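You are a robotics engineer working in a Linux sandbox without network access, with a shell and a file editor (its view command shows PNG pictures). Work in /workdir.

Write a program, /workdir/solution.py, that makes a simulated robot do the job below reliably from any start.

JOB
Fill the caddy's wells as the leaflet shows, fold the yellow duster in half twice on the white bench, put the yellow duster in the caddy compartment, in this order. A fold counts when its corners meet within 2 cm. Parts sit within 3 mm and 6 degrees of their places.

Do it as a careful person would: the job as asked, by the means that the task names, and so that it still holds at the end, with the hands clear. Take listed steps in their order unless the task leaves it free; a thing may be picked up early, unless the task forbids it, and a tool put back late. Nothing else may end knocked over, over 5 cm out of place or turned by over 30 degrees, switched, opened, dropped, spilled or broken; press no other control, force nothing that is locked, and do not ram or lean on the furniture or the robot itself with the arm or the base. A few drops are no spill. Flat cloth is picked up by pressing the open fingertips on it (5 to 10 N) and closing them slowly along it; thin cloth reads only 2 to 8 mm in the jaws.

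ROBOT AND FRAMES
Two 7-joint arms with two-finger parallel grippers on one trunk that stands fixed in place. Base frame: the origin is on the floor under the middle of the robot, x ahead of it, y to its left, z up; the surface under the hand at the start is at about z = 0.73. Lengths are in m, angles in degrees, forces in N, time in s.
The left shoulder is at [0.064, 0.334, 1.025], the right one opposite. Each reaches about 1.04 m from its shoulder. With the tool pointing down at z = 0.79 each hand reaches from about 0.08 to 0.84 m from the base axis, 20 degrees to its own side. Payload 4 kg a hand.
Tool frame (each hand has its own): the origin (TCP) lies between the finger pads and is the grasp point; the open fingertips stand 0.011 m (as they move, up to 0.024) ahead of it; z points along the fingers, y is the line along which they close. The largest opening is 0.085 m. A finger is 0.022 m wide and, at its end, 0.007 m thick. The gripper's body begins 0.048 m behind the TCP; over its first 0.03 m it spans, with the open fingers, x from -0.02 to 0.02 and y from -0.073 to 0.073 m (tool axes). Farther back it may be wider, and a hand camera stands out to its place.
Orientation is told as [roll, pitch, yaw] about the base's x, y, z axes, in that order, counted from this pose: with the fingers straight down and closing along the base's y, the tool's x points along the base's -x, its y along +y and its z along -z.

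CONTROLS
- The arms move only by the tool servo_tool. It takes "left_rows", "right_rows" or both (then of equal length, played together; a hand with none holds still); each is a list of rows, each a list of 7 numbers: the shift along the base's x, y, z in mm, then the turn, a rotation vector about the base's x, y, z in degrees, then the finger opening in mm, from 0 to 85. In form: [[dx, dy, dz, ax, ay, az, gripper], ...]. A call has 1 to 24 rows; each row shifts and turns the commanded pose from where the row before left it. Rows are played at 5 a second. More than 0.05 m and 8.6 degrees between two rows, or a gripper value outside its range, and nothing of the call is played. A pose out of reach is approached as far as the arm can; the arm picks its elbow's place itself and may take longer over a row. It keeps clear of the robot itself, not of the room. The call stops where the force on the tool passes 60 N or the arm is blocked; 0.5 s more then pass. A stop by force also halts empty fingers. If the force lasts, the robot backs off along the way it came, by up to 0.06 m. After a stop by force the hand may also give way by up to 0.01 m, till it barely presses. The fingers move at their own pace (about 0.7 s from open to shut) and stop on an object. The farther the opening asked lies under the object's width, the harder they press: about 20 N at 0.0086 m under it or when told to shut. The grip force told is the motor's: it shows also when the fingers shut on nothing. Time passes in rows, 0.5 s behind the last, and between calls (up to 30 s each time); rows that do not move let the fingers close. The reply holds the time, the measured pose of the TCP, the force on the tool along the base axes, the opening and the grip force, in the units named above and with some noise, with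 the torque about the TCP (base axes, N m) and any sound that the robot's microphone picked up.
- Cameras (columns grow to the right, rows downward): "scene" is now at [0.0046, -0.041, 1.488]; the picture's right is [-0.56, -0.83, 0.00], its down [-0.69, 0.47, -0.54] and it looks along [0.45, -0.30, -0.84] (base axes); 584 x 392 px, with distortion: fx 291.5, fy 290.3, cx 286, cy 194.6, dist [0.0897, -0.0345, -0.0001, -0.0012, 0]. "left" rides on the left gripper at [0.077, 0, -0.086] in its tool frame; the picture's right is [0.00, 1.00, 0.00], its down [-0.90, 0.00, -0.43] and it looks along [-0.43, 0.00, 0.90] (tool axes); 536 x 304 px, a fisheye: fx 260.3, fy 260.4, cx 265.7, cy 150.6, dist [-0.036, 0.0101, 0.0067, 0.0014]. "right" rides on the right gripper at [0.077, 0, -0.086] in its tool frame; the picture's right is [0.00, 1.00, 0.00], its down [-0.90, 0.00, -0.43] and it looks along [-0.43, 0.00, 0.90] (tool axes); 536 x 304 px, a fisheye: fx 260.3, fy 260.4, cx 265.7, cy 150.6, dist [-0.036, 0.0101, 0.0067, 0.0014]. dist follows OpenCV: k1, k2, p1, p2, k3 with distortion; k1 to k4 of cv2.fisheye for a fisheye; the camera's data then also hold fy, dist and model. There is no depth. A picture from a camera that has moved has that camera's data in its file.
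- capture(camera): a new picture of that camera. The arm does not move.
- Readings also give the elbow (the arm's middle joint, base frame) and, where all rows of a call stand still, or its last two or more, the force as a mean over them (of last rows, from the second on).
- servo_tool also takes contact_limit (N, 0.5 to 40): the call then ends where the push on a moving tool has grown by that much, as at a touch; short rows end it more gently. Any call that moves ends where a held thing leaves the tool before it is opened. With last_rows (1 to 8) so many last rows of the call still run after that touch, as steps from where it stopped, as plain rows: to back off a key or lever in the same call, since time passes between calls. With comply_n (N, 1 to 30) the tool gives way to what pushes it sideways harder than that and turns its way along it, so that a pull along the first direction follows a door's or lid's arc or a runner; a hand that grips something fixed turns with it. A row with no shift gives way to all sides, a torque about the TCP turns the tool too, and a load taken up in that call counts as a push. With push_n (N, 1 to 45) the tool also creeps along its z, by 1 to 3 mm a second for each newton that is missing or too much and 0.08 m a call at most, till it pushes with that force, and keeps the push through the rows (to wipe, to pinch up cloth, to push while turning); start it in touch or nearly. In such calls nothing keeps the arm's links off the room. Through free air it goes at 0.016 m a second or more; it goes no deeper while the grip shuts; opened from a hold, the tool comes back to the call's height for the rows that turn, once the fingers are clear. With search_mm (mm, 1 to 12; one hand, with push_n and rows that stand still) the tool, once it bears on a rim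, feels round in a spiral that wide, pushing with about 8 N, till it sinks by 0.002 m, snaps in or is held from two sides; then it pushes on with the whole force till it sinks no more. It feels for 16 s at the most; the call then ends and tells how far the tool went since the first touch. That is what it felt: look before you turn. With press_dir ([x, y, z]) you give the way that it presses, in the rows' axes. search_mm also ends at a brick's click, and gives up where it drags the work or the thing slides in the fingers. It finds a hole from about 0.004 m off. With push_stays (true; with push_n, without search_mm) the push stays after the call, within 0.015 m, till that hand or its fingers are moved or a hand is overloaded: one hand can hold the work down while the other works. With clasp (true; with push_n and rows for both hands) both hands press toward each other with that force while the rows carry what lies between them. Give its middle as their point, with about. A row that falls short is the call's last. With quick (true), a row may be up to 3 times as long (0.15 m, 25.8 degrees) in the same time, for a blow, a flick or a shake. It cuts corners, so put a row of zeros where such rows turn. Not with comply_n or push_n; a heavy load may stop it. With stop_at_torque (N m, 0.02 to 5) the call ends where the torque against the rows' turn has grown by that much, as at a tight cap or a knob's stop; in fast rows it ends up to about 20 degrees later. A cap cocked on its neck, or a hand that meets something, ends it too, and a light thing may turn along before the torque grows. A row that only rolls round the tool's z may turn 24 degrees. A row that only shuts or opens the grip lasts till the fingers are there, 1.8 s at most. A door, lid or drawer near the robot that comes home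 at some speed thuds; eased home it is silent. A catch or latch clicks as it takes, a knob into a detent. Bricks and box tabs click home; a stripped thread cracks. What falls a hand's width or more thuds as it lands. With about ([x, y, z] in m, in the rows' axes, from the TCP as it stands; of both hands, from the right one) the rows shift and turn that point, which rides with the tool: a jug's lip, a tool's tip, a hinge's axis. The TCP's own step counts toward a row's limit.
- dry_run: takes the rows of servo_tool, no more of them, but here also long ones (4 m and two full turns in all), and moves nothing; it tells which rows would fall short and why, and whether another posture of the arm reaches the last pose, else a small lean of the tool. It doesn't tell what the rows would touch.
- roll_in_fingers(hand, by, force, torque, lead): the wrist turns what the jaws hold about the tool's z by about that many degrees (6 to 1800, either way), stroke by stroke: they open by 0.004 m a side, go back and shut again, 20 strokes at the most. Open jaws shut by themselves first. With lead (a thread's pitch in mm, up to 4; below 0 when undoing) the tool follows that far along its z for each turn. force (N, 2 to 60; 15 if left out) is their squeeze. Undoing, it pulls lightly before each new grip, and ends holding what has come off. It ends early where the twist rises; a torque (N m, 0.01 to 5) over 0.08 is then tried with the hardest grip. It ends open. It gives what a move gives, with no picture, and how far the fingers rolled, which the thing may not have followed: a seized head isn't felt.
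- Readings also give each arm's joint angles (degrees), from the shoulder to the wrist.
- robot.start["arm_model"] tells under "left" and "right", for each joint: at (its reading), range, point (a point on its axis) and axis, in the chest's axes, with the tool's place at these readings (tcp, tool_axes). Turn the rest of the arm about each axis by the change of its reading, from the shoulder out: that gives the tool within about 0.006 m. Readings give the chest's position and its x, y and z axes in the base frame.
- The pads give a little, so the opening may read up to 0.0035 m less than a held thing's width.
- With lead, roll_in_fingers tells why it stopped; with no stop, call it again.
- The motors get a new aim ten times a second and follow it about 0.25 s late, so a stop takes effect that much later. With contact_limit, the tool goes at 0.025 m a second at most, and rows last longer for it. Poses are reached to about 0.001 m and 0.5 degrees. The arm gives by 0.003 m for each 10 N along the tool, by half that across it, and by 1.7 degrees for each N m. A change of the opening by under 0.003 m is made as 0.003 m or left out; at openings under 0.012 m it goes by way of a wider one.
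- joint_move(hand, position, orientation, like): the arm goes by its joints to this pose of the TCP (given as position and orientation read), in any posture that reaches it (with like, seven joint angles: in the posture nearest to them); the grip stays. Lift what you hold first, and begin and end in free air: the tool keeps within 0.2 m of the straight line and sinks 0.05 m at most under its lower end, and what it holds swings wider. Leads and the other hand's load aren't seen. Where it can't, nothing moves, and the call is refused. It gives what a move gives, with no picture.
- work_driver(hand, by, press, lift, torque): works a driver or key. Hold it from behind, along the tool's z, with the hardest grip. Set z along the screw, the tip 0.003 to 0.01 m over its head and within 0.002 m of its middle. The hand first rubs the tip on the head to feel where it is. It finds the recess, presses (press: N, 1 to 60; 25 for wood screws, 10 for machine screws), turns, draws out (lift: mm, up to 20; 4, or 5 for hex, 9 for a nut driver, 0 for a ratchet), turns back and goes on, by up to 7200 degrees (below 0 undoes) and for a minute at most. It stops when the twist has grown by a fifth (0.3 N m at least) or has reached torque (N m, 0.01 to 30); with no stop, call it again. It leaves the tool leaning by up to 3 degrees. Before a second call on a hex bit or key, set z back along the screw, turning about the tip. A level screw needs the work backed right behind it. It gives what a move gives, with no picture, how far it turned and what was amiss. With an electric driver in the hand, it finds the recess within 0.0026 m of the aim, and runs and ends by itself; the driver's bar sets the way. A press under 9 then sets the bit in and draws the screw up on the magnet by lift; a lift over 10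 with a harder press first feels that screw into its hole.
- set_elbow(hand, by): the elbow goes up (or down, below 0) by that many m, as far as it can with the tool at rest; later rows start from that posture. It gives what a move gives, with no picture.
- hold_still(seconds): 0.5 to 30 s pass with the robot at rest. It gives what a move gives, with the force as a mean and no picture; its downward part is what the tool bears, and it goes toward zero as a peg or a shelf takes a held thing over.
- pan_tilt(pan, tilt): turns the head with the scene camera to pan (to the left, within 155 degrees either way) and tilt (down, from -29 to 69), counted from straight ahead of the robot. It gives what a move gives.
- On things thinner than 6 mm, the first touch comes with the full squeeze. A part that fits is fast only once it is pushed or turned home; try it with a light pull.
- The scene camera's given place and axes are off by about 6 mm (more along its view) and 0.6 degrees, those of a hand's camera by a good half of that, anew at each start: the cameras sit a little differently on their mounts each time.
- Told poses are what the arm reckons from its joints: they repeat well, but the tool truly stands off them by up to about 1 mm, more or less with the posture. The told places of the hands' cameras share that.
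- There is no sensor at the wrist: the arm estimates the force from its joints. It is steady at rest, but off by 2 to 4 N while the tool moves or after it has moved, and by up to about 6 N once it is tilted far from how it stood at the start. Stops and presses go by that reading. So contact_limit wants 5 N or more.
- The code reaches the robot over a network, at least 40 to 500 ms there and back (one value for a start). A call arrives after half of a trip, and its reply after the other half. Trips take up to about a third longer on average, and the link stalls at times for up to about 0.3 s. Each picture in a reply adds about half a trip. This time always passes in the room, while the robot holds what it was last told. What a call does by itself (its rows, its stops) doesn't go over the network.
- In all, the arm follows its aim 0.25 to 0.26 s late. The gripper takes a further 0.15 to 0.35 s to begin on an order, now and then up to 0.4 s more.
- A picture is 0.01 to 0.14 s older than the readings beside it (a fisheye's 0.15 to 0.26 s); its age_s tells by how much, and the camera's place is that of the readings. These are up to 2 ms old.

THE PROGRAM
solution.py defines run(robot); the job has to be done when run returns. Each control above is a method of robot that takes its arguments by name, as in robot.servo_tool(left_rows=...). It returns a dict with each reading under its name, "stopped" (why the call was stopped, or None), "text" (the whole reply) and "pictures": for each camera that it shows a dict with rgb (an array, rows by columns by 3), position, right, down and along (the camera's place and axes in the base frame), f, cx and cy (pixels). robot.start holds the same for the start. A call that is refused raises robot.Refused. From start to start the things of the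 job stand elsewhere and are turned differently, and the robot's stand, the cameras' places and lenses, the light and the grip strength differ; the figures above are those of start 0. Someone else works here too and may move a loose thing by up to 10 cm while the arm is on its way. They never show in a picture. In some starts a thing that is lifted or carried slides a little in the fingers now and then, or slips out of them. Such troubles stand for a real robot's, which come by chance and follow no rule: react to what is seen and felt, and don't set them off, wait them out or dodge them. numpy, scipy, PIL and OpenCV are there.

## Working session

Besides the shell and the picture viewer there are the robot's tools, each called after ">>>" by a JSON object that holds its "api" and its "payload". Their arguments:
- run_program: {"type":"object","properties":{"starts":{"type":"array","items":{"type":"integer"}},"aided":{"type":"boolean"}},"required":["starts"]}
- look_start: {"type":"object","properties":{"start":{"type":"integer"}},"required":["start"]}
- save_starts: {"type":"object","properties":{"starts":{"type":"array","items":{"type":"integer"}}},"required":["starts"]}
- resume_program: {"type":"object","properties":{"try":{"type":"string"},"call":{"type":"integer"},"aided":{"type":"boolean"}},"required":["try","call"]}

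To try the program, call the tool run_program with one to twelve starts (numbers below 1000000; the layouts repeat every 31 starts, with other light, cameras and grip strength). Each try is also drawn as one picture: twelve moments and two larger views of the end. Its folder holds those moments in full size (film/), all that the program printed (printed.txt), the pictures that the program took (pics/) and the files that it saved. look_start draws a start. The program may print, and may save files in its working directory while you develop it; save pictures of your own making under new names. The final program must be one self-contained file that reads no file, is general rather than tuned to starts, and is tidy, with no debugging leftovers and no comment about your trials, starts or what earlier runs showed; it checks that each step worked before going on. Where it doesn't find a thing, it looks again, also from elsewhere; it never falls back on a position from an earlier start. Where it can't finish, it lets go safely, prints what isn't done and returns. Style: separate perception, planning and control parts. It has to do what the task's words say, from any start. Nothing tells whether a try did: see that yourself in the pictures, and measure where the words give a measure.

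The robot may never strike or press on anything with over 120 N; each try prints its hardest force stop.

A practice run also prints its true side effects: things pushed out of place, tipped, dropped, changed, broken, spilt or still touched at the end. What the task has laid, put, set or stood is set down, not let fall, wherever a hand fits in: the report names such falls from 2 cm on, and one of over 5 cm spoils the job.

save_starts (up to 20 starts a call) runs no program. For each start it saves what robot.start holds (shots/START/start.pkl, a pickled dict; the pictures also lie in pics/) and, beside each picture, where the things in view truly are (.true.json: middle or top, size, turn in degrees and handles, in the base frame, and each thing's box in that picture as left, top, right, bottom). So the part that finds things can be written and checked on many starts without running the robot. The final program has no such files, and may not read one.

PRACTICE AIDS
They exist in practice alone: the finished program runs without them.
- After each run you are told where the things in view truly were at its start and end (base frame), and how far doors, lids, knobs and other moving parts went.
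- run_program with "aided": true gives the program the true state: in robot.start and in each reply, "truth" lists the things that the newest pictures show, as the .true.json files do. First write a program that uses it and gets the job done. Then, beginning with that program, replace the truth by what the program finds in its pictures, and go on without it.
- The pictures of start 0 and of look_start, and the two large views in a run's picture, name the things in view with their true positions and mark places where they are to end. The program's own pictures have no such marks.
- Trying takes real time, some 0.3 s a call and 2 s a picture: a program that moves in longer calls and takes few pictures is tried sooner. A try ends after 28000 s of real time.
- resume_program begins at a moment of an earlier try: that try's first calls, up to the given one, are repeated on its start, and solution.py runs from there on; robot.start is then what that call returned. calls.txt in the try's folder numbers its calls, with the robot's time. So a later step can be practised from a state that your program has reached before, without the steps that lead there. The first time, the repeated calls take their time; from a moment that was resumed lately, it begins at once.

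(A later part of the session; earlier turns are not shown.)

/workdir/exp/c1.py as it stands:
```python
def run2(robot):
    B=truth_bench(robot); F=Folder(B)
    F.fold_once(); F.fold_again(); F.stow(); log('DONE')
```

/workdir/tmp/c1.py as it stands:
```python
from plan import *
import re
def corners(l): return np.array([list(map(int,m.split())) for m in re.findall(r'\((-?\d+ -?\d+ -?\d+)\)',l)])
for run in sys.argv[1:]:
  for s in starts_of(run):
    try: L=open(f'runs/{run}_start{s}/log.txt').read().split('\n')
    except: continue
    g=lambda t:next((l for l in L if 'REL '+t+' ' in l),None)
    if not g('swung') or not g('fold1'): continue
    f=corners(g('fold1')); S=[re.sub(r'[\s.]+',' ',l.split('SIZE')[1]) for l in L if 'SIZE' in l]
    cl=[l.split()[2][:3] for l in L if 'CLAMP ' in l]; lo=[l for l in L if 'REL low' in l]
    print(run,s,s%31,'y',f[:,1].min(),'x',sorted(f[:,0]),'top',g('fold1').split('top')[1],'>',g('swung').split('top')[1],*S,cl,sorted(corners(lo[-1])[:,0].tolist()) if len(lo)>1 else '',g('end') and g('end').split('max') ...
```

```bash
cd /workdir; python3 tmp/c1.py 053 | sed 's/np.int64//g; s/[()]//g' | cut -c1-220; python3 tmp/f3.py 053; grep -E "REFUSED|UNWIND|SHORT|SETBACK|SOUND" runs/053*/log.txt | cut -c10-170
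```

```text
053 612 23 y -260 x [-288, -285, -281, -279] top  17 gap 7 >  13 gap 9  [-1 4 2 9 ]  [ 1 -0 -3 12 ]  [-9 -4 6 6 ] ['2.1', '3.2'] [-320, -319, -317, -316] 10
053 626 6 y -293 x [-285, -284, -279, -277] top  19 gap 7 >  12 gap 10  [ 1 4 -2 8 ]  [ 0 2 -7 7 ]  [-7 8 5 -3 ] ['2.1', '3.3'] [-323, -323, -321, -319] 10
053 656 5 y -356 x [-285, -282, -281, -272] top  18 gap 9 >  14 gap 12  [-1 3 2 1 ]  [ 3 -1 -9 6 ]  [-10 8 9 -8 ] ['2.1', '3.2'] [-324, -320, -318, -314] 11
053 660 9 y -362 x [-285, -285, -279, -271] top  20 gap 14 >  14 gap 14  [-2 3 -2 6 ]  [-1 0 -5 3 ]  [-13 -1 6 2 ] ['1.9', '3.2'] [-322, -320, -320, -315] 10
053 662 11 y -267 x [-285, -284, -280, -277] top  17 gap 8 >  14 gap 10  [-3 4 1 8 ]  [ 3 1 -2 7 ]  [-12 5 5 1 ] ['1.9', '3.2'] [-325, -324, -320, -315] 14
053 663 12 y -354 x [-286, -282, -277, -276] top  22 gap 10 >  12 gap 11  [-1 3 -0 5 ]  [ 1 -1 -5 5 ]  [-13 -3 8 1 ] ['1.9', '3.1'] [-324, -321, -316, -313] 9
053 664 13 y -275 x [-286, -284, -278, -276] top  21 gap 9 >  14 gap 11  [0 4 3 1 ]  [ 3 -0 -6 6 ]  [-11 -1 5 5 ] ['2.0', '3.2'] [-325, -323, -321, -318] 11
053 666 15 y -364 x [-286, -284, -278, -275] top  22 gap 11 >  14 gap 11  [-1 4 -2 6 ]  [-0 2 -5 3 ]  [-3 -1 4 2 ] ['2.0', '3.2'] [-323, -322, -319, -319] 12
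053 667 16 y -268 x [-284, -283, -279, -276] top  20 gap 8 >  13 gap 9  [ 1 0 -2 -3 ] ['4.0']  None
053 669 18 y -268 x [-286, -284, -281, -276] top  21 gap 7 >  14 gap 10  [-1 4 1 8 ]  [ 1 2 -6 7 ]  [-12 -0 4 4 ] ['2.0', '3.2'] [-323, -322, -320, -318] 11
053 670 19 y -349 x [-285, -284, -280, -276] top  20 gap 7 >  12 gap 9  [ 1 1 -3 -1 ]  [ 2 -0 -5 7 ] ['4.0', '6.1'] [-323, -323, -321, -319] None
053 671 20 y -254 x [-288, -284, -281, -279] top  18 gap 7 >  12 gap 8  [-1 3 -3 7 ]  [ 4 1 -5 5 ]  [-9 -0 4 5 ] ['1.9', '2.9'] [-324, -320, -320, -317] 10
053 612 ask 22 dip 75 side 22 low 5.5 d 0.726 grip 17.5 w 2.1 h [18 19] shift [4 3] over [0.5 5.5] bot 5.0  10 top 18 
053 626 ask 22 dip 79 side 22 low 4.9 d 0.726 grip 20.5 w 2.1 h [27 21] shift [8 7] over [2. 0.] bot 1.5  9 top 18 
053 656 ask 12 dip 88 side 12 low 8.5 d 0.722 grip 22.0 w 2.1 h [30 22] shift [11  5] over [7. 3.] bot 6.0  11 top 18 
053 660 ask 12 dip 46 side 11 low 5.1 d 0.671 grip 14.0 w 1.9 h [18 13] shift [1 4] over [4.5 1.5] bot -0.5  11 top 18 
053 662 ask 22 dip 84 side 22 low 6.3 d 0.725 grip 23.5 w 1.9 h [29 21] shift [8 5] over [ 7.5 -3. ] bot 6.0  13 top 18 
053 663 ask 12 dip 43 side 14 low 4.4 d 0.692 grip 20.5 w 1.9 h [17 12] shift [2 1] over [9. 4.] bot -0.5  13 top 18 
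053 664 ask 0 dip 67 side 0 low 6.3 d 0.729 grip 16.0 w 2.0 h [22 20] shift [4 5] over [4.  2.5] bot -4.5  10 top 17 
053 666 ask 12 dip 47 side 12 low 4.7 d 0.670 grip 17.0 w 2.0 h [15 19] shift [3 3] over [ 0.  -1.5] bot 0.0  10 top 16 
053 669 ask 22 dip 76 side 23 low 5.6 d 0.721 grip 21.0 w 2.0 h [27 22] shift [8 7] over [1.5 1.5] bot 3.0  9 top 17 
053 670 ask 12 dip 87 side 12 low 4.5 d 0.731 grip 27.0 w 4.0 h [20 20] shift [5 4] over [1. 2.] bot 6.0  9 top 16 
053 671 ask 12 dip 75 side 12 low 5.5 d 0.716 grip 17.5 w 1.9 h [20 20] shift [6 5] over [4.5 0. ] bot 1.0  9 top 18 
start667/log.txt: 819.7 SHORT 496 [('right', array([ 0.5577, -0.2382,  0.7329]), array([ 0.5625, -0.2329,  0.7393]), array([-38.,  76., -17., 113., -96.,  55.,  
start667/log.txt: 839.0 SHORT 507 [('right', array([ 0.6863, -0.1148,  0.7679]), array([ 0.6813, -0.1195,  0.762 ]), array([ 19.,  71.,  19.,  37., -28.,  83., -
start667/log.txt: 839.0 SETBACK the duster was not carried through: the arm fell short
start670/log.txt: 630.1 SHORT 459 [('right', array([ 0.5589, -0.31  ,  0.7336]), array([ 0.563 , -0.3044,  0.7393]), array([-46.,  76., -18., 101., -72.,  55.,  
start670/log.txt: 638.1 SHORT 464 [('right', array([ 0.6346, -0.2206,  0.9015]), array([ 0.6302, -0.2269,  0.8957]), array([ 13.,  50.,  19.,  58., -24.,  83., -
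start670/log.txt: 638.1 SETBACK the duster was not carried through: the arm fell short
```

```bash
cd /workdir; ls; ls runs | tail -30; wc -l src/*; grep -E "SHORT|FACES|LOW|CLAMP" runs/053_start667/log.txt; echo; grep -E "SHORT|FACES|LOW|CLAMP" runs/053_start670/log.txt
```

```text
build.sh
exp
final.sh
pics
runs
shots
solution.py
src
start0
tmp
049_start621
049_start622
049_start623
049_start624
050_start612
050_start625
050_start626
050_start627
050_start628
050_start629
050_start630
050_start643
050_start644
050_start646
050_start647
050_start652
051_start629
052_start629
053_start612
053_start626
053_start656
053_start660
053_start662
053_start663
053_start664
053_start666
053_start667
053_start669
053_start670
053_start671
    11 src/00_head.py
   102 src/10_geometry.py
   105 src/20_hand.py
   120 src/30_things.py
   220 src/40_view.py
   143 src/50_scene.py
   320 src/55_parts.py
   106 src/57_duster.py
   117 src/70_route.py
   224 src/72_grasp.py
   296 src/75_cloth.py
   156 src/80_rig.py
   187 src/82_bench.py
   276 src/85_fill.py
   359 src/87_fold.py
    33 src/90_run.py
  2775 total
 805.9 FACES (-304 -80) (18, -1, 12) [ 0.9997 -0.0237  0.    ] 4 (-167 -89) 78
 812.8 LOW None [-43.  76. -14. 116. -90.  58.  97.] [-0.7 -1.6  3. ]
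 819.7 SHORT 496 [('right', array([ 0.5577, -0.2382,  0.7329]), array([ 0.5625, -0.2329,  0.7393]), array([-38.,  76., -17., 113., -96.,  55.,  96.]))] time: 819.7 left_position: [0.1732, 0.6398, 1.0] left_orientation: [-0.1, 0.0, 169.7] left_ft_force: [0.8, 0.5, 1.6] left_mean force: [0.95, 0.38, 1.64] left_torque: [0.04, 0.05, 0.13] left_gripper_wi
 822.4 CLAMP 4.0 [-13.7 -10.6   3.3]
 839.0 SHORT 507 [('right', array([ 0.6863, -0.1148,  0.7679]), array([ 0.6813, -0.1195,  0.762 ]), array([ 19.,  71.,  19.,  37., -28.,  83., -52.]))] time: 839.0 left_position: [0.1732, 0.64, 0.9998] left_orientation: [0.0, 0.0, 169.7] left_ft_force: [0.5, 0.4, 1.3] left_mean force: [0.46, 0.57, 1.49] left_torque: [0.08, 0.06, 0.06] left_gripper_wi

 552.0 FACES (-304 -155) (18, -1, 12) [ 0.9982 -0.0595  0.    ] 18 (-168 -168) 78
 558.0 LOW None [-58.  77. -23. 106. -71.  50.  81.] [ 1.2  0.1 -0.3]
 564.4 CLAMP 4.0 [-12.7  -9.2   0.3]
 618.8 FACES (-304 -129) (18, -1, 12) [0.9976 0.0697 0.    ] 21 (-224 -123) 78
 624.8 LOW None [-51.  75. -15. 102. -67.  60.  77.] [ 1.7  1.  -0.1]
 630.1 SHORT 459 [('right', array([ 0.5589, -0.31  ,  0.7336]), array([ 0.563 , -0.3044,  0.7393]), array([-46.,  76., -18., 101., -72.,  55.,  77.]))] time: 630.1 left_position: [0.3851, 0.3872, 1.0001] left_orientation: [-0.1, -0.1, 109.6] left_ft_force: [-0.2, 0.3, 1.2] left_mean force: [-0.08, 0.23, 1.15] left_torque: [-0.07, -0.1, 0.02] left_gri
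 632.0 CLAMP 6.1000000000000005 [-12.  -12.2   2. ]
 638.1 SHORT 464 [('right', array([ 0.6346, -0.2206,  0.9015]), array([ 0.6302, -0.2269,  0.8957]), array([ 13.,  50.,  19.,  58., -24.,  83., -35.]))] time: 638.1 left_position: [0.3851, 0.3874, 1.0] left_orientation: [-0.1, -0.1, 109.6] left_ft_force: [-1.0, 0.5, 1.2] left_mean force: [-0.91, 0.58, 1.1] left_torque: [-0.07, -0.28, -0.06] left_gripp
```

```bash
cd /workdir; cat src/80_rig.py src/82_bench.py
```

```text
# --------------------------------------------------------------------------------------
# Control: the arms and their cameras
# --------------------------------------------------------------------------------------

MOST_ROWS = 24
DOWN = [0.0, 0.0, -1.0]
TOOL_AT_ZERO = [-1.0, 1.0, -1.0]


class Setback(Exception):
    """A step did not work; the message tells which."""


class Rig:
    """Both arms, with what they read and what they were last told."""

    def __init__(self, robot):
        self.robot = robot
        self._read(robot.start)
        self.aim = dict(self.pose)
        self.opening = {hand: min(self.width(hand), WIDE_OPEN) for hand in HANDS}
        self.mount = {hand: np.zeros(6) for hand in HANDS}
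        self.at_rest = True

    def _read(self, reply):
        self.reply = reply
        self.pose = {hand: Pose(np.array(reply[hand + "_position"]),
                                Rotation.from_euler("xyz", reply[hand + "_orientation"], degrees=True).as_matrix()
                                * TOOL_AT_ZERO) for hand in HANDS}

    def _act(self, reply):
        self._read(reply)
        self.at_rest = False

    def width(self, hand):
        return self.reply[hand + "_gripper_width"]

    def last_joint(self, hand):
        return np.radians(self.reply[hand + "_joint angles"][6]) * -SIDE[hand]

    def wait(self, seconds=0.5):
        self._read(self.robot.hold_still(seconds=seconds))

    def turn_head(self, pan, tilt):
        self._read(self.robot.pan_tilt(pan=pan, tilt=tilt))
        self.wait()

    def rest(self):
        """Waits until neither the arms nor the fingers move."""
        for _ in range(6):
            if self.at_rest:
                break
            before = {hand: (self.pose[hand], self.width(hand)) for hand in HANDS}
            self.wait()
            self.at_rest = all(length(self.pose[hand].p - pose.p) < 0.0008 and abs(self.width(hand) - width) < 0.0005
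                               and length(turn_vector(self.pose[hand].R @ pose.R.T)) < 0.006
                               for hand, (pose, width) in before.items())

    def settle(self, *hands):
        """In free air: takes the poses reached as the ones to go on from."""
        self.rest()
        self.aim.update({hand: self.pose[hand] for hand in hands})

    def view_of(self, camera, picture):
        if camera not in HANDS:
            return View(picture)
        return View(picture, self.pose[camera], self.width(camera), self.mount[camera])

    def look(self, camera):
        self.rest()
        return self.view_of(camera, self.robot.capture(camera=camera)["pictures"][camera])

    def _rows(self, hand, track):
        lasts = [self.aim[hand]] + [pose for pose, _ in track]
        return [np.r_[(pose.p - last.p) * 1000, np.degrees(turn_vector(pose.R @ last.R.T)), opening * 1000].tolist()
                for last, (pose, opening) in zip(lasts, track)]

    def _astray(self, hands):
        return any(length(self.pose[hand].p - self.aim[hand].p) > 0.009
                   or length(turn_vector(self.pose[hand].R @ self.aim[hand].R.T)) > 0.08 for hand in hands)

    def play(self, tracks, **options):
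        """Plays lists of (pose, opening) by hand, and tells why they were stopped, if they were."""
        tracks = playable(self.aim, tracks)
        for first in range(0, max(map(len, tracks.values())), MOST_ROWS):
            piece = {hand: track[first:first + MOST_ROWS] for hand, track in tracks.items()}
            self._act(self.robot.servo_tool(**{hand + "_rows": self._rows(hand, piece[hand]) for hand in piece}, **options))
            for hand in piece:
                self.aim[hand], self.opening[hand] = piece[hand][-1]
            stopped = self.reply["stopped"]
            if not stopped and "push_n" not in options and self._astray(tracks):
                self.rest()
                stopped = "the arm fell short" if self._astray(tracks) else None
            if stopped:
                self.aim.update({hand: self.pose[hand] for hand in tracks})
                return stopped
        return None

    def follow(self, ways, opening=None, **options):
        """Plays lists of poses by hand, with one more row at the end for the arm to catch up."""
        return self.play({hand: [(pose, self.opening[hand] if opening is None else opening) for pose in way + way[-1:]]
                          for hand, way in ways.items()}, **options)

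    def move(self, goals, step=ROW_SHIFT, opening=None, **options):
        """Straight to nearby poses."""
        return self.follow({hand: in_rows([self.aim[hand], goal], step) for hand, goal in goals.items()}, opening, **options)

    def shift(self, hands, by, step=ROW_SHIFT, **options):
        return self.move({hand: moved(self.aim[hand], by) for hand in hands}, step, **options)

    def grip(self, hands, opening, rows=2, **options):
        return self.play({hand: [(self.aim[hand], opening)] * rows for hand in hands}, **options)

    def press(self, hands, force, rows=2, **options):
        """Creeps straight down until the tools push with this force, and goes on from where they end."""
        self.play({hand: [(self.aim[hand], self.opening[hand])] * rows for hand in hands}, push_n=force, press_dir=DOWN, **options)
        self.aim.update({hand: self.pose[hand] for hand in hands})

    def is_awry(self, hand):
        """Whether the arm has worked itself into a posture with the elbow out or the wrist bent backward."""
        joints = self.reply[hand + "_joint angles"]
        return abs(joints[2]) > 35 or abs(joints[4]) > 45 or joints[5] < 0

    def swing_to(self, hand, pose):
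        """In free air: goes by the joints to a pose, with the elbow up. Tells whether the robot would."""
        bearing, roll = -SIDE[hand] * np.degrees([heading(shoulder_to_wrist(hand, pose)), wrist_roll(hand, pose)])
        angles = Rotation.from_matrix(pose.R * TOOL_AT_ZERO).as_euler("xyz", degrees=True)
        log('SWING', hand, np.round(self.reply[hand + '_joint angles']))
        try:
            self._act(self.robot.joint_move(hand=hand, position=pose.p.tolist(), orientation=angles.tolist(),
                                            like=[bearing, 25.0, 0.0, 100.0, 0.0, 55.0, roll]))
        except self.robot.Refused:
            log('REFUSED', _tb.format_exc()[-200:].replace('\n', ' | '))
            return False
        self.settle(hand)
        log('SWUNG', hand, np.round(self.reply[hand + "_joint angles"]))
        return True

    def rearrange(self, hand):
        """In free air: brings an arm that is awry back to having its elbow up."""
        if self.is_awry(hand) and not self.swing_to(hand, self.aim[hand]):
            self._act(self.robot.set_elbow(hand=hand, by=0.4))
            self.settle(hand)

    def corrected(self, hand, goal):
        """The aim for a nearby pose, allowing for what the arm at rest now misses its aim by."""
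        aim, pose = self.aim[hand], self.pose[hand]
        return Pose(goal.p + aim.p - pose.p, goal.R @ pose.R.T @ aim.R)

    def would_reach(self, ways):
        """Whether the robot expects to follow these lists of poses from where it stands."""
        count = max(map(len, ways.values()))
        picks = np.unique(np.linspace(0, count - 1, MOST_ROWS).round().astype(int))
        rows = {hand + "_rows": self._rows(hand, [(way[min(k, len(way) - 1)], self.opening[hand]) for k in picks])
                for hand, way in ways.items()}
        return not any("would fall short" in key for key in self.robot.dry_run(**rows))
# --------------------------------------------------------------------------------------
# Control: getting about the bench and looking at it
# --------------------------------------------------------------------------------------

LOOK_HEIGHT, FREE_HEIGHT = 0.92, 0.96
SURVEY = ((0.02, 0.02), (0.02, 0.17), (0.12, 0.31), (0.0, 0.32), (-0.13, 0.32))
WIDER_SURVEY = ((-0.2, 0.15), (-0.15, 0.0), (-0.17, -0.2), (0.0, -0.2), (-0.05, 0.15), (0.2, 0.32), (-0.2, 0.32))


class Bench:
    """The robot at the bench: what it knows of the scene, and the moves that keep clear of it."""

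    def __init__(self, robot):
        self.rig = Rig(robot)
        self.scene = None
        self.calibrated, self.parked = set(), set()
        self.hand = None

    def find_scene(self):
        """Finds the bench, the caddy and the leaflet, turning the head if the first pictures don't show them."""
        views = [self.rig.view_of(camera, picture) for camera, picture in self.rig.robot.start["pictures"].items()]
        for pan, tilt in ((0, 55), (40, 55), (-40, 55), (20, 68), (-20, 68), (None, None)):
            bench = find_bench(views)
            things = bench and (find_caddy(views, bench), find_leaflet(views, bench))
            if things and None not in things:
                self.scene = Scene(bench, *things)
                return
            if pan is not None:
                self.rig.turn_head(pan, tilt)
                views.append(self.rig.look("scene"))
        raise Setback("the bench, the caddy and the leaflet were not all found")

    def way(self, hand, start, goal, joint, opening, load=None):
        """Rows from start to goal. `load` is a held part, which may slide down, with its pose in the tool frame."""
        skin = hand_skin(round(opening if load is None else span_of(*load), 3))
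        if load is not None:
            body = place(load[1], part_skin(load[0], 0.008))
            skin = np.vstack([skin, body, body + [0.0, 0.0, SLIDE_ROOM]])
        return route(Terrain(self.scene, TRAVEL_MARGIN, TRAVEL_MARGIN, load and load[0], WALL_PASS), hand, start, goal, skin, joint)

    def travel(self, hand, goal, opening=None, load=None):
        rig = self.rig
        if opening is not None and abs(opening - rig.opening[hand]) > 0.001:
            rig.grip([hand], opening)
        self.turn_to(hand, goal.p)
        rows = self.way(hand, rig.aim[hand], goal, rig.last_joint(hand), rig.opening[hand], load)
        if rows and rig.is_awry(hand) and not rig.would_reach({hand: rows}):
            self.unwind(hand)
            rows = self.way(hand, rig.aim[hand], goal, rig.last_joint(hand), rig.opening[hand], load)
        stopped = "no free way" if rows is None else rig.follow({hand: rows})
        if stopped:
            raise Setback(f"the {hand} hand did not get there: {stopped}")

    def unwind(self, hand):
        """Takes the hand up and away from the wall, where its arm is free to find a better posture."""
        rig, bench = self.rig, self.scene.bench
        high = leaned_into_reach(hand, level(rig.aim[hand].p, max(rig.aim[hand].p[2], FREE_HEIGHT)), rig.aim[hand].R)
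        back = max(local_to(bench, high.p)[0] + 0.18, 0.0) * bench.R[:, 0]
        log('UNWIND', MM(high.p), np.round(rig.reply[hand + '_joint angles']))
        rig.follow({hand: in_rows([rig.aim[hand], high, leaned_into_reach(hand, high.p - back, high.R)])})
        rig.settle(hand)
        rig.rearrange(hand)

    def park(self, hand):
        """Draws the hand in and swings it out to its own side."""
        if hand not in self.parked:
            rig, bench = self.rig, self.scene.bench
            self.travel(hand, stand_by(hand, bench, heading(rig.aim[hand].p - SHOULDER[hand])))
            aside = stand_by(hand, bench, SIDE[hand] * PARKED)
            if not rig.swing_to(hand, aside):
                self.travel(hand, aside)
            self.parked.add(hand)

    def park_both(self, last):
        self.park(OTHER[last])
        self.park(last)

    def turn_to(self, hand, point):
        """Swings a parked hand round toward a point, so that its arm reaches out in a good posture."""
        if hand in self.parked:
            self.parked.remove(hand)
            self.rig.swing_to(hand, stand_by(hand, self.scene.bench, heading(point - SHOULDER[hand])))

    def use(self, hand):
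        """Makes room for a hand, and the first time finds how its camera sits."""
        self.park(OTHER[hand])
        self.hand = hand
        if hand not in self.calibrated:
            self.calibrate(hand)

    def calibrate(self, hand):
        rig, scene = self.rig, self.scene
        point = level(place(scene.caddy, [0.06, 0.0, 0.0]), 0.87)
        rolls = np.radians([135, 45, -45, -135]) * (1 if wrist_roll(hand, rig.aim[hand]) > 0 else -1)
        views = []
        for roll in rolls:
            side = along(heading(point - SHOULDER[hand]) + roll)
            self.travel(hand, leaned_into_reach(hand, point, tool_frame(side)), WIDE_OPEN)
            views.append(rig.look(hand).without(scene.bodies()))
        caddy, fit = calibrate(views, scene.caddy, scene.empty_wells())
        if share_found(fit) < 0.8:
            again = calibrate(views, find_caddy(views, scene.bench) or caddy, scene.empty_wells())
            caddy, fit = max((caddy, fit), again, key=lambda found: share_found(found[1]))
        log('CALIBRATED', hand, round(share_found(fit), 2))
        if share_found(fit) < 0.6:
            raise Setback("the caddy was not found from close by")
        scene.move_caddy(caddy)
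        rig.mount[hand] = fit.values[4:]
        self.calibrated.add(hand)
        return [view.mounted(rig.mount[hand]) for view in views]

    def follow_caddy(self, view):
        """Brings the caddy's pose up to date from a hand's view, with the head's help if it has been moved.

        Tells how far it stood from where it was last seen.
        """
        scene, before = self.scene, self.scene.caddy
        caddy, fit = refine_caddy([view.without(scene.bodies())], before, scene.empty_wells())
        if share_found(fit) < 0.5:
            scene.move_caddy(find_caddy([view, self.rig.look("scene")], scene.bench, before) or before)
            caddy, fit = refine_caddy([view.without(scene.bodies())], scene.caddy, scene.empty_wells(), (12, 8, 5, 3, 2, 2))
        scene.move_caddy(caddy if share_found(fit) >= 0.5 else before)
        if share_found(fit) < 0.5:
            raise Setback("the caddy was not found")
        return length(place(caddy, rectangle(*CADDY_TOP_FACE)) - place(before, rectangle(*CADDY_TOP_FACE))).max()

    def look_over(self, point, height=LOOK_HEIGHT, local=(0.0, 0.0, 0.0), side=None):
        """A view with a point of the tool over a point, and if that can be with the camera to this side, or else left or right."""
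        hand, now = self.hand, self.rig.aim[self.hand]
        terrain = Terrain(self.scene, TRAVEL_MARGIN, TRAVEL_MARGIN)

        def cost(pose):
            roll = wrist_roll(hand, pose)
            askew = abs(pose.R[:, 0] @ self.scene.bench.R[:, 0]) if side is None else 4 * length(pose.R[:, 0] - side)
            return (abs(roll - wrist_roll(hand, now)) * 0.3 + 10 * (abs(roll) > ROLL_LIMIT) + 4 * length(swing_and_twist(pose.R)[0])
                    + 30 * max(terrain.lift(pose, hand_skin(WIDE_OPEN)), 0) + askew)

        pose = min((leaned_into_reach(hand, level(point, height), tool_frame(along(angle)), local) for angle in HEADINGS[::2]), key=cost)
        lift = max(terrain.lift(pose, hand_skin(WIDE_OPEN)), 0)
        if lift < 0.15:
            self.travel(hand, leaned_into_reach(hand, pose.p + UP * lift, pose.R), WIDE_OPEN)
        return self.rig.look(hand)

    def nearer_hand(self, point):
        return min(HANDS, key=lambda hand: abs(length(level(point - SHOULDER[hand])) - 0.4))

    def survey(self):
        """Looks the bench over, and tells the order of the parts that the leaflet shows."""
        scene = self.scene
        self.hand = self.nearer_hand(place(scene.bench, [0.0, 0.12, 0.0]))
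        self.park_both(self.hand)
        views = self.calibrate(self.hand)
        order = None
        for back, side in ((0.04, 0.0), (0.07, 0.06), (0.07, -0.06), (0.12, 0.0)):
            views.append(self.look_over(place(scene.leaflet, [-back, PLAN_CENTRE[0] + side, 0.0]), 0.91))
            scene.leaflet = find_leaflet(views, scene.bench) or scene.leaflet
            order = read_plan(views, scene.leaflet)
            if order:
                break
        else:
            raise Setback("the leaflet could not be read")
        views += [self.look_over(place(scene.bench, [*stop, 0.0])) for stop in SURVEY]
        scene.bench = refine_bench(views, scene.bench)
        scene.board = find_board(views, scene.bench, scene.caddy)
        self.search(views)
        return order

    def search(self, views, first=()):
        """Looks for the parts whose places aren't known, from these points first and then all over the bench."""
        scene = self.scene
        stops = [*first, *(place(scene.bench, [*stop, 0.0]) for stop in (SURVEY if len(first) else ()) + WIDER_SURVEY)]
        while True:
            if len(views) > 1:
                find_parts(views, scene, min(SURE, LIKELY + 0.02 * len(stops)))
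            if not scene.missing():
                return
            if not stops:
                raise Setback("not found: " + ", ".join(part.name for part in scene.missing()))
            views.append(self.look_over(stops.pop(0)))

    def look_again(self, part, everything=False):
        """Forgets where a part was, or all loose parts, and looks for them, first round that part's place."""
        scene = self.scene
        last, (ahead, left) = scene.parts.pop(part).p, scene.bench.R.T[:2]
        if everything:
            scene.parts = {other: scene.parts[other] for other in scene.filled}
        self.search([], [last + 0.05 * left, last - 0.05 * left, last - 0.06 * ahead])
```

```bash
cd /workdir; cat src/87_fold.py
```

```text
# --------------------------------------------------------------------------------------
# Control: folding and stowing the duster
# --------------------------------------------------------------------------------------

GIVE = 0.0003
ONE_LAYER = 0.0012


class Folder:
    """Folds the duster and stows it. `touch` tells, by hand, where the pinched cloth is in the tool frame."""

    def __init__(self, bench):
        self.bench, self.rig, self.scene = bench, bench.rig, bench.scene
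        self.ahead, self.left = self.scene.bench.R.T[:2]
        self.sheet, self.glimpse, self.touch = None, None, {}

    def middle(self):
        return frame_of(self.sheet.corners)

    def find(self, stage, near):
        """Finds the duster's corners from over a point; the more often it has to look elsewhere, the fewer will do."""
        self.bench.use("right")
        views, aside = [], [0 * UP, 0 * UP, -self.left, self.ahead, -self.ahead, self.left]
        for way, enough in zip(aside, (4, 3, 2, 2, 2, 1)):
            views.append(self.bench.look_over(near + 0.08 * way, BENCH_TOP, (-0.035, 0.0, 0.1 + 0.6 * stage.width)))
            self.sheet = find_duster(views, self.scene, stage)
            log('FIND', len(views), self.sheet and (self.sheet.shown * 1, MM(self.sheet.corners), (size_errors(self.sheet, stage) * 1000).round()))
            if self.sheet is not None:
                if self.sheet.shown.sum() >= enough:
                    return
                near = (self.sheet.corners.sum(axis=0) + self.sheet.corners[~self.sheet.shown].sum(axis=0)) / (8 - self.sheet.shown.sum())
        raise Setback("the duster was not found")

    def glance(self, stage, hands):
        """Looks from where these hands are whether the duster has been moved, and if so finds it anew."""
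        sheet = find_duster([self.rig.look(hand) for hand in hands], self.scene, stage)
        log('GLANCE', sheet and (sheet.shown * 1, MM(sheet.corners), lies_as_before(self.scene, sheet, self.sheet)))
        if sheet is not None and sheet.shown.all():
            self.sheet = sheet
        elif not any(lies_as_before(self.scene, sheet, before) for before in (self.sheet, self.glimpse) if sheet and before):
            self.find(stage, frame_of((sheet or self.sheet).corners).p)
        self.glimpse = sheet

    def hover(self, pinches, lift):
        for hand, pinch in pinches.items():
            pose = pinch_pose(pinch, lift=lift)
            self.bench.travel(hand, leaned_into_reach(hand, pose.p, pose.R), pinch.width)

    def is_over(self, pinches):
        return all(length(level(self.rig.aim[hand].p - pinch_pose(pinch).p)) < 0.02
                   and length(turn_vector(self.rig.aim[hand].R @ pinch_pose(pinch).R.T)) < 0.3 for hand, pinch in pinches.items())

    def set_on(self, pinches, force):
        """Sets the open fingertips on the cloth with this force, and tells how high each hand is then aimed."""
        rig = self.rig
        rig.move({hand: pinch_pose(pinch, lift=0.03) for hand, pinch in pinches.items()})
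        rig.move({hand: pinch_pose(pinch, lift=0.004) for hand, pinch in pinches.items()}, 0.012)
        rig.settle(*pinches)
        rig.move({hand: pinch_pose(pinch, lift=0.003) for hand, pinch in pinches.items()})
        rig.press(list(pinches), force, rows=6)
        lifts = {hand: rig.pose[hand].p[2] - pinch_pose(pinch).p[2] - GIVE * force for hand, pinch in pinches.items()}
        log('PRESS', [(round(lifts[hand] * 1000, 1), round(tilt_of(pinch)), rig.force(hand)[2]) for hand, pinch in pinches.items()])
        rig.aim.update({hand: pinch_pose(pinch, lift=lifts[hand]) for hand, pinch in pinches.items()})
        return lifts

    def pinch(self, pinches, force):
        """Closes the fingers slowly along the cloth, easing off for the last of it, and tells the poses of what they hold."""
        rig, last = self.rig, 0.012
        lifts = self.set_on(pinches, force)
        width = max(pinch.width for pinch in pinches.values())
        openings = np.linspace(width, last, round((width - last) / 0.007) + 1)
        for wider, opening in zip(openings, openings[1:]):
            poses = {hand: pinch_pose(pinch, opening, lifts[hand]) for hand, pinch in pinches.items()}
            rig.play({hand: [(pose, wider), (pose, opening)] for hand, pose in poses.items()})
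        log('GATHERED', [rig.force(hand) for hand in pinches])
        eased = {hand: moved(poses[hand], UP * (GIVE * force + 0.001)) for hand in pinches}
        if rig.play({hand: [(pose, last), (pose, 0.0), (pose, 0.0)] for hand, pose in eased.items()}):
            rig.play({hand: [(pose, 0.0)] * 2 for hand, pose in eased.items()})
        for _ in range(5):
            before = [rig.width(hand) for hand in pinches]
            rig.wait(1.0)
            if np.allclose(before, [rig.width(hand) for hand in pinches], atol=0.0003):
                break
        log('FIRM', [rig.width(hand) * 1000 for hand in pinches])
        self.touch = {hand: local_to(rig.aim[hand], pinch.anchor) for hand, pinch in pinches.items()}
        return self.held()

    def held(self):
        return {hand: Pose(place(self.rig.aim[hand], touch), self.rig.aim[hand].R) for hand, touch in self.touch.items()}

    def holds(self):
        return all(self.rig.width(hand) > ONE_LAYER for hand in self.touch)

    def carry(self, stations, step=0.012, floor=LOWEST_FINGER):
        stopped = self.rig.follow(carrying(self.touch, stations, step, floor))
        if stopped or not self.holds():
            raise Setback(f"the duster was not carried through: {stopped or 'it left the fingers'}")

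    def release(self, hand, opening, away):
        """Opens the fingers a little and slides them out of the cloth."""
        rig = self.rig
        del self.touch[hand]
        rise = max(lowest(rig.aim[hand], 0.003) - lowest(rig.aim[hand], opening), 0.0)
        rig.play({hand: [(moved(rig.aim[hand], UP * rise), opening)] * 3})
        rig.shift([hand], away, 0.008)
        rig.move({hand: leaned_into_reach(hand, rig.aim[hand].p + UP * 0.06, rig.aim[hand].R)}, 0.02)

    def unpinch(self, pinches):
        """Spreads out again what the fingers have gathered."""
        rig, self.touch = self.rig, {}
        rig.move({hand: pinch_pose(pinch, 0.0, -0.002) for hand, pinch in pinches.items()})
        rig.play({hand: [(pinch_pose(pinch, opening, -0.002), opening) for opening in np.linspace(0.008, pinch.width + 0.012, 12)]
                  for hand, pinch in pinches.items()})
        rig.shift(list(pinches), UP * 0.04)

    def slide(self, stage, pinch, frames):
        """Slides the duster through frames under two fingertips, unless it turns out to have been moved meanwhile."""
        rig, hand = self.rig, "right"
        self.bench.use(hand)
        self.hover({hand: pinch}, 0.12)
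        self.glance(stage, [hand])
        if length(self.middle().p - frames[0].p) > 0.01 or not self.is_over({hand: pinch}):
            return False
        self.set_on({hand: pinch}, 6)
        stopped = rig.follow({hand: in_rows(sliding(rig.aim[hand], frames), 0.008)})
        rig.shift([hand], UP * 0.03, 0.01)
        if stopped:
            raise Setback(f"the duster could not be slid along: {stopped}")
        self.find(stage, frames[-1].p)
        rel('twisted' if len(frames) > 5 else 'dragged')
        return True

    def draw(self, stage, by, lead=0.07):
        """Slides the duster along, with the fingertips this far ahead of its middle unless it is folded small."""
        frames = [moved(self.middle(), share * by) for share in (0.0, 0.5, 1.0)]
        pinch = drag_pinch(low_terrain(self.scene), "right", frames, 0.0 if stage is QUARTERED else lead)
        if pinch is None:
            raise Setback("the duster is out of reach")
        self.slide(stage, pinch, frames)

    def draw_into_place(self):
        """Slides the flat duster to where both hands can take it well."""
        scene = self.scene
        for attempt in range(5):
            frame = self.middle()
            spot = folding_spot(scene, frame)
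            if spot is None:
                raise Setback("there is no room to fold the duster")
            terrain = low_terrain(scene)
            log('SPOT', MM(frame.p), MM(spot.p), spot_cost(scene, terrain, frame), spot_cost(scene, terrain, spot))
            if spot_cost(scene, terrain, frame) < spot_cost(scene, terrain, spot) + 2 + 2 * attempt:
                return
            self.draw(FLAT, spot.p - frame.p)

    def take_ridge(self):
        """Pinches the middle line of the flat duster at both ends, and tells the poses of what the fingers hold."""
        rig, scene = self.rig, self.scene
        for attempt in range(6):
            self.draw_into_place()
            before = self.middle()
            pinches = ridge_pinches(low_terrain(scene), before)
            if pinches is None:
                continue
            try:
                self.hover(dict(reversed(pinches.items())), 0.11)
            except Setback as setback:
                print(f"yellow duster: {setback}")
                self.bench.park_both("right")
                continue
            self.glance(FLAT, HANDS)
            rel('flat')
            pinches = ridge_pinches(low_terrain(scene), self.middle())
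            if pinches is None or not self.is_over(pinches):
                continue
            held = self.pinch(pinches, 6)
            sides = np.array([flanks(rig.look(hand), pinch.anchor, unit(level(self.middle().p - pinch.anchor))) for hand, pinch in pinches.items()])
            log('FLANKS', sides.ravel() * 1000)
            rel('pinched', pinches)
            if self.holds() and not np.any(abs(np.diff(sides)) > 0.009 + 0.001 * attempt):
                return held
            self.unpinch(pinches)
        raise Setback("the duster's middle could not be pinched up")

    def fold_once(self):
        rig, scene = self.rig, self.scene
        self.bench.use("left")
        self.find(FLAT, place(scene.bench, [-0.09, -0.15, 0.0]))
        self.take_ridge()
        self.carry({hand: [pose, moved(pose, UP * 0.02)] for hand, pose in self.held().items()}, 0.004)
        for stations in ridge_ways(scene, self.held()):
            if rig.would_reach(carrying(self.touch, stations)):
                break
        else:
            raise Setback("there is no way to lay the duster down")
        self.carry(stations)
        self.release("left", 0.022, self.ahead * 0.02 + UP * 0.004)
        self.bench.park("left")
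        rel('fold1')
        way = swing_way(scene, self.held()["right"])
        self.carry({"right": way}, 0.008)
        self.release("right", 0.022, self.left * 0.015 + UP * 0.004)
        self.find(HALVED, way[-1].p - 0.11 * self.ahead - 0.046 * self.left)
        rel('swung')
        self.smooth_strip()
        self.check_size(HALVED)

    def smooth_strip(self):
        """Draws the halved duster on by its far end if a pleat shortens it."""
        for _ in range(2):
            if size_errors(self.sheet, HALVED)[::2].min() < -0.025:
                self.draw(HALVED, 0.05 * self.ahead, 0.09)

    def check_size(self, stage):
        log('SIZE', (size_errors(self.sheet, stage) * 1000).round())
        errors = size_errors(self.sheet, stage)
        if errors.max() > 0.028 or errors.min() < -0.04:
            raise Setback("the duster's corners don't meet")

    def draw_to_edge(self, stage):
        """Sees to it that the duster's near side stands out over the bench's edge, and tells the grips that fit it."""
        for attempt in range(6):
            frame = near_side(self.sheet, stage)
            by, grips = way_to_edge(self.scene, frame.p, stage), edge_grips(self.scene, frame)
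            log('TO EDGE', by @ self.scene.bench.R * 1000)
            if abs(by @ self.ahead) < 0.004 + 0.001 * attempt and grips:
                return grips
            self.draw(stage, by)
        raise Setback("the duster could not be brought to the bench's edge")

    def turn_round(self, hand):
        """Turns the folded duster round, so that its open ends come to the bench's edge."""
        terrain = low_terrain(self.scene)
        for _ in range(5):
            frame = self.middle()
            by = way_to_edge(self.scene, frame.p - QUARTERED.depth / 2 * self.ahead + ASIDE * self.left, QUARTERED)
            plan = half_turn(terrain, hand, frame, frame.p + by) or half_turn(terrain, hand, frame, frame.p)
            if plan is None:
                self.draw(QUARTERED, (place(self.scene.bench, [-0.22, -0.2, 0.0]) - frame.p) / 2)
            elif self.slide(QUARTERED, *plan):
                return
        raise Setback("the folded duster could not be turned round")

    def take_by_faces(self, hand, stage, plan):
        """Takes the duster by its near side, and tells the grip and the way on from it.

        plan pairs the grips that fit with their ways on, the best first.
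        """
        rig, touch = self.rig, {hand: FACES_TOUCH}
        for _ in range(4):
            for grip, way in plan(self.draw_to_edge(stage)):
                down = way_in(grip)
                self.bench.travel(hand, leaned_into_reach(hand, down[0].p + UP * 0.06, down[0].R, FACES_TOUCH), FACES_WIDTH)
                rig.rearrange(hand)
                if rig.would_reach(carrying(touch, {hand: down + way}, floor=0.0)):
                    break
            else:
                raise Setback("there is no way to take the duster at the bench's edge")
            before = self.middle().p
            self.glance(stage, [hand])
            if length(self.middle().p - before) > 0.008 or length(rig.aim[hand].p - down[0].p) > 0.1:
                continue
            log('FACES', MM(grip.point), grip[2:], grip.forward @ self.scene.bench.R, round(least_bend(way)), MM(way[-1].p), round(np.degrees(np.arcsin(-way[-1].R[2, 2]))))
            stopped = rig.follow(carrying(touch, {hand: down[:3]}, 0.03, 0.0))
            rig.settle(hand)
            log('LOW', stopped, np.round(rig.reply['right_joint angles']), rig.force(hand))
            rel('low')
            stopped = stopped or rig.follow(carrying(touch, {hand: down[2:]}, 0.01, 0.0))
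            if not stopped:
                for opening in (0.03, 0.014, 0.0, 0.0):
                    rig.grip([hand], opening, 1)
                rel('clamped')
                log('CLAMP', rig.width(hand) * 1000, rig.force(hand))
                if rig.width(hand) > ONE_LAYER:
                    self.touch = touch
                    return grip, way
            rig.grip([hand], FACES_WIDTH)
            rig.follow(carrying(touch, {hand: [Pose(place(rig.aim[hand], FACES_TOUCH), rig.aim[hand].R)] + down[2::-1]}, 0.02, 0.0))
            self.find(stage, before)
        raise Setback("the duster could not be taken at the bench's edge")

    def far_end(self):
        return self.sheet.corners[1:3].mean(axis=0)

    def fold_again(self):
        """Turns the strip's near end over; from the top of its arch it looks where the far corner has got to."""
        hand, terrain = "right", low_terrain(self.scene)

        def plan(grips):
            return best_first([(0, grip, way) for grip in grips if (way := folding_way(terrain, hand, grip, self.far_end()))])

        grip, way = self.take_by_faces(hand, HALVED, plan)
        self.carry({hand: way[:2]}, 0.008, 0.0)
        self.carry({hand: way[1:4]}, floor=0.0)
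        guess = self.sheet.corners[1] + level(way[-1].p - grip.point) - fold_span(grip, self.far_end()) * grip.forward
        corner = corner_near(self.rig.look(hand), self.scene, guess, grip.forward + np.cross(grip.forward, UP))
        log('CORNER', MM(guess), MM(corner), (corner - guess) @ self.scene.bench.R * 1000); rel('arch')
        way[4:] = [moved(station, corner - guess) for station in way[4:]]
        self.carry({hand: way[3:5]}, floor=0.0)
        self.carry({hand: way[4:]}, 0.008, BENCH_TOP + 0.0055)
        rel('laid2'); log('JOINTS', np.round(self.rig.reply['right_joint angles']), self.rig.reply['right_elbow'], MM(way[-1].p))
        self.release(hand, 0.022, grip.forward * 0.035 + UP * 0.015)
        self.find(QUARTERED, way[-1].p - 0.045 * grip.forward)
        rel('fold2')
        self.check_size(QUARTERED)

    def stow(self):
        rig, scene, hand = self.rig, self.scene, "right"

        def plan(grips):
            return best_first([(onward[0], grip, way_up(grip)) for grip in grips
                               if (onward := next(stowing_ways(scene, hand, grip, way_up(grip)[-1]), None))])

        self.turn_round(hand)
        grip, up = self.take_by_faces(hand, QUARTERED, plan)
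        self.carry({hand: up}, floor=0.0)
        log('LIFTED', rig.width(hand) * 1000)
        rel('hang3')
        for _ in range(3):
            way, away = self.way_into_caddy(hand, grip)
            self.carry({hand: way[:6]}, 0.02, 0.0)
            astray = self.bench.follow_caddy(past_duster(rig.look(hand)))
            log('CADDY', astray * 1000)
            if astray < 0.006:
                break
        else:
            raise Setback("the caddy does not stay in its place")
        self.carry({hand: way[5:]}, 0.008, CADDY_FLOOR + 0.003)
        rel('laid'); log('JOINTS', np.round(self.rig.reply['right_joint angles']), self.rig.reply['right_elbow'])
        self.release(hand, 0.016, away)
        self.find(STOWED, place(scene.caddy, rectangle(*COMPARTMENT).mean(axis=0)))
        rel('end')
        if not within(scene.caddy, COMPARTMENT, self.sheet.corners, 0.012).all():
            raise Setback("the duster does not lie inside the compartment")
        self.check_size(STOWED)

    def way_into_caddy(self, hand, grip):
        """The gentlest way into the compartment that the arm can follow, and the shift that frees the fingers after it."""
        for _ in range(2):
            for _, way, forward in stowing_ways(self.scene, hand, grip, self.held()[hand]):
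                away = -forward * 0.03 + UP * 0.015
                if self.rig.would_reach(carrying(self.touch, {hand: way + [moved(way[-1], away), moved(way[-1], away + UP * 0.06)]}, floor=0.0)):
                    log('STOW', forward @ self.scene.bench.R, np.degrees(np.arcsin(-way[-1].R[2, 2])))
                    return way, away
            self.bench.unwind(hand)
        raise Setback("there is no way to lay the duster in the compartment")

    def let_go(self):
        """Lays down on the bench what the hands still hold, and opens them."""
        held = self.held()
        if not held:
            return
        middle = np.mean([pose.p for pose in held.values()], axis=0)
        x, y, _ = local_to(self.scene.bench, middle)
        spot = place(self.scene.bench, [np.clip(x, -0.2, -0.1), np.clip(y, -0.23, -0.13), 0.01])
        over = level(spot, max(middle[2], BENCH_TOP + 0.02 + 1.5 * min(length(level(spot - middle)), 0.12)))
        stations = {hand: [moved(pose, point - middle) for point in (middle, level(middle, over[2]), over, spot)] for hand, pose in held.items()}
        self.rig.follow(carrying(self.touch, stations), contact_limit=15)
        for hand in held:
            self.release(hand, 0.03, UP * 0.02)
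```

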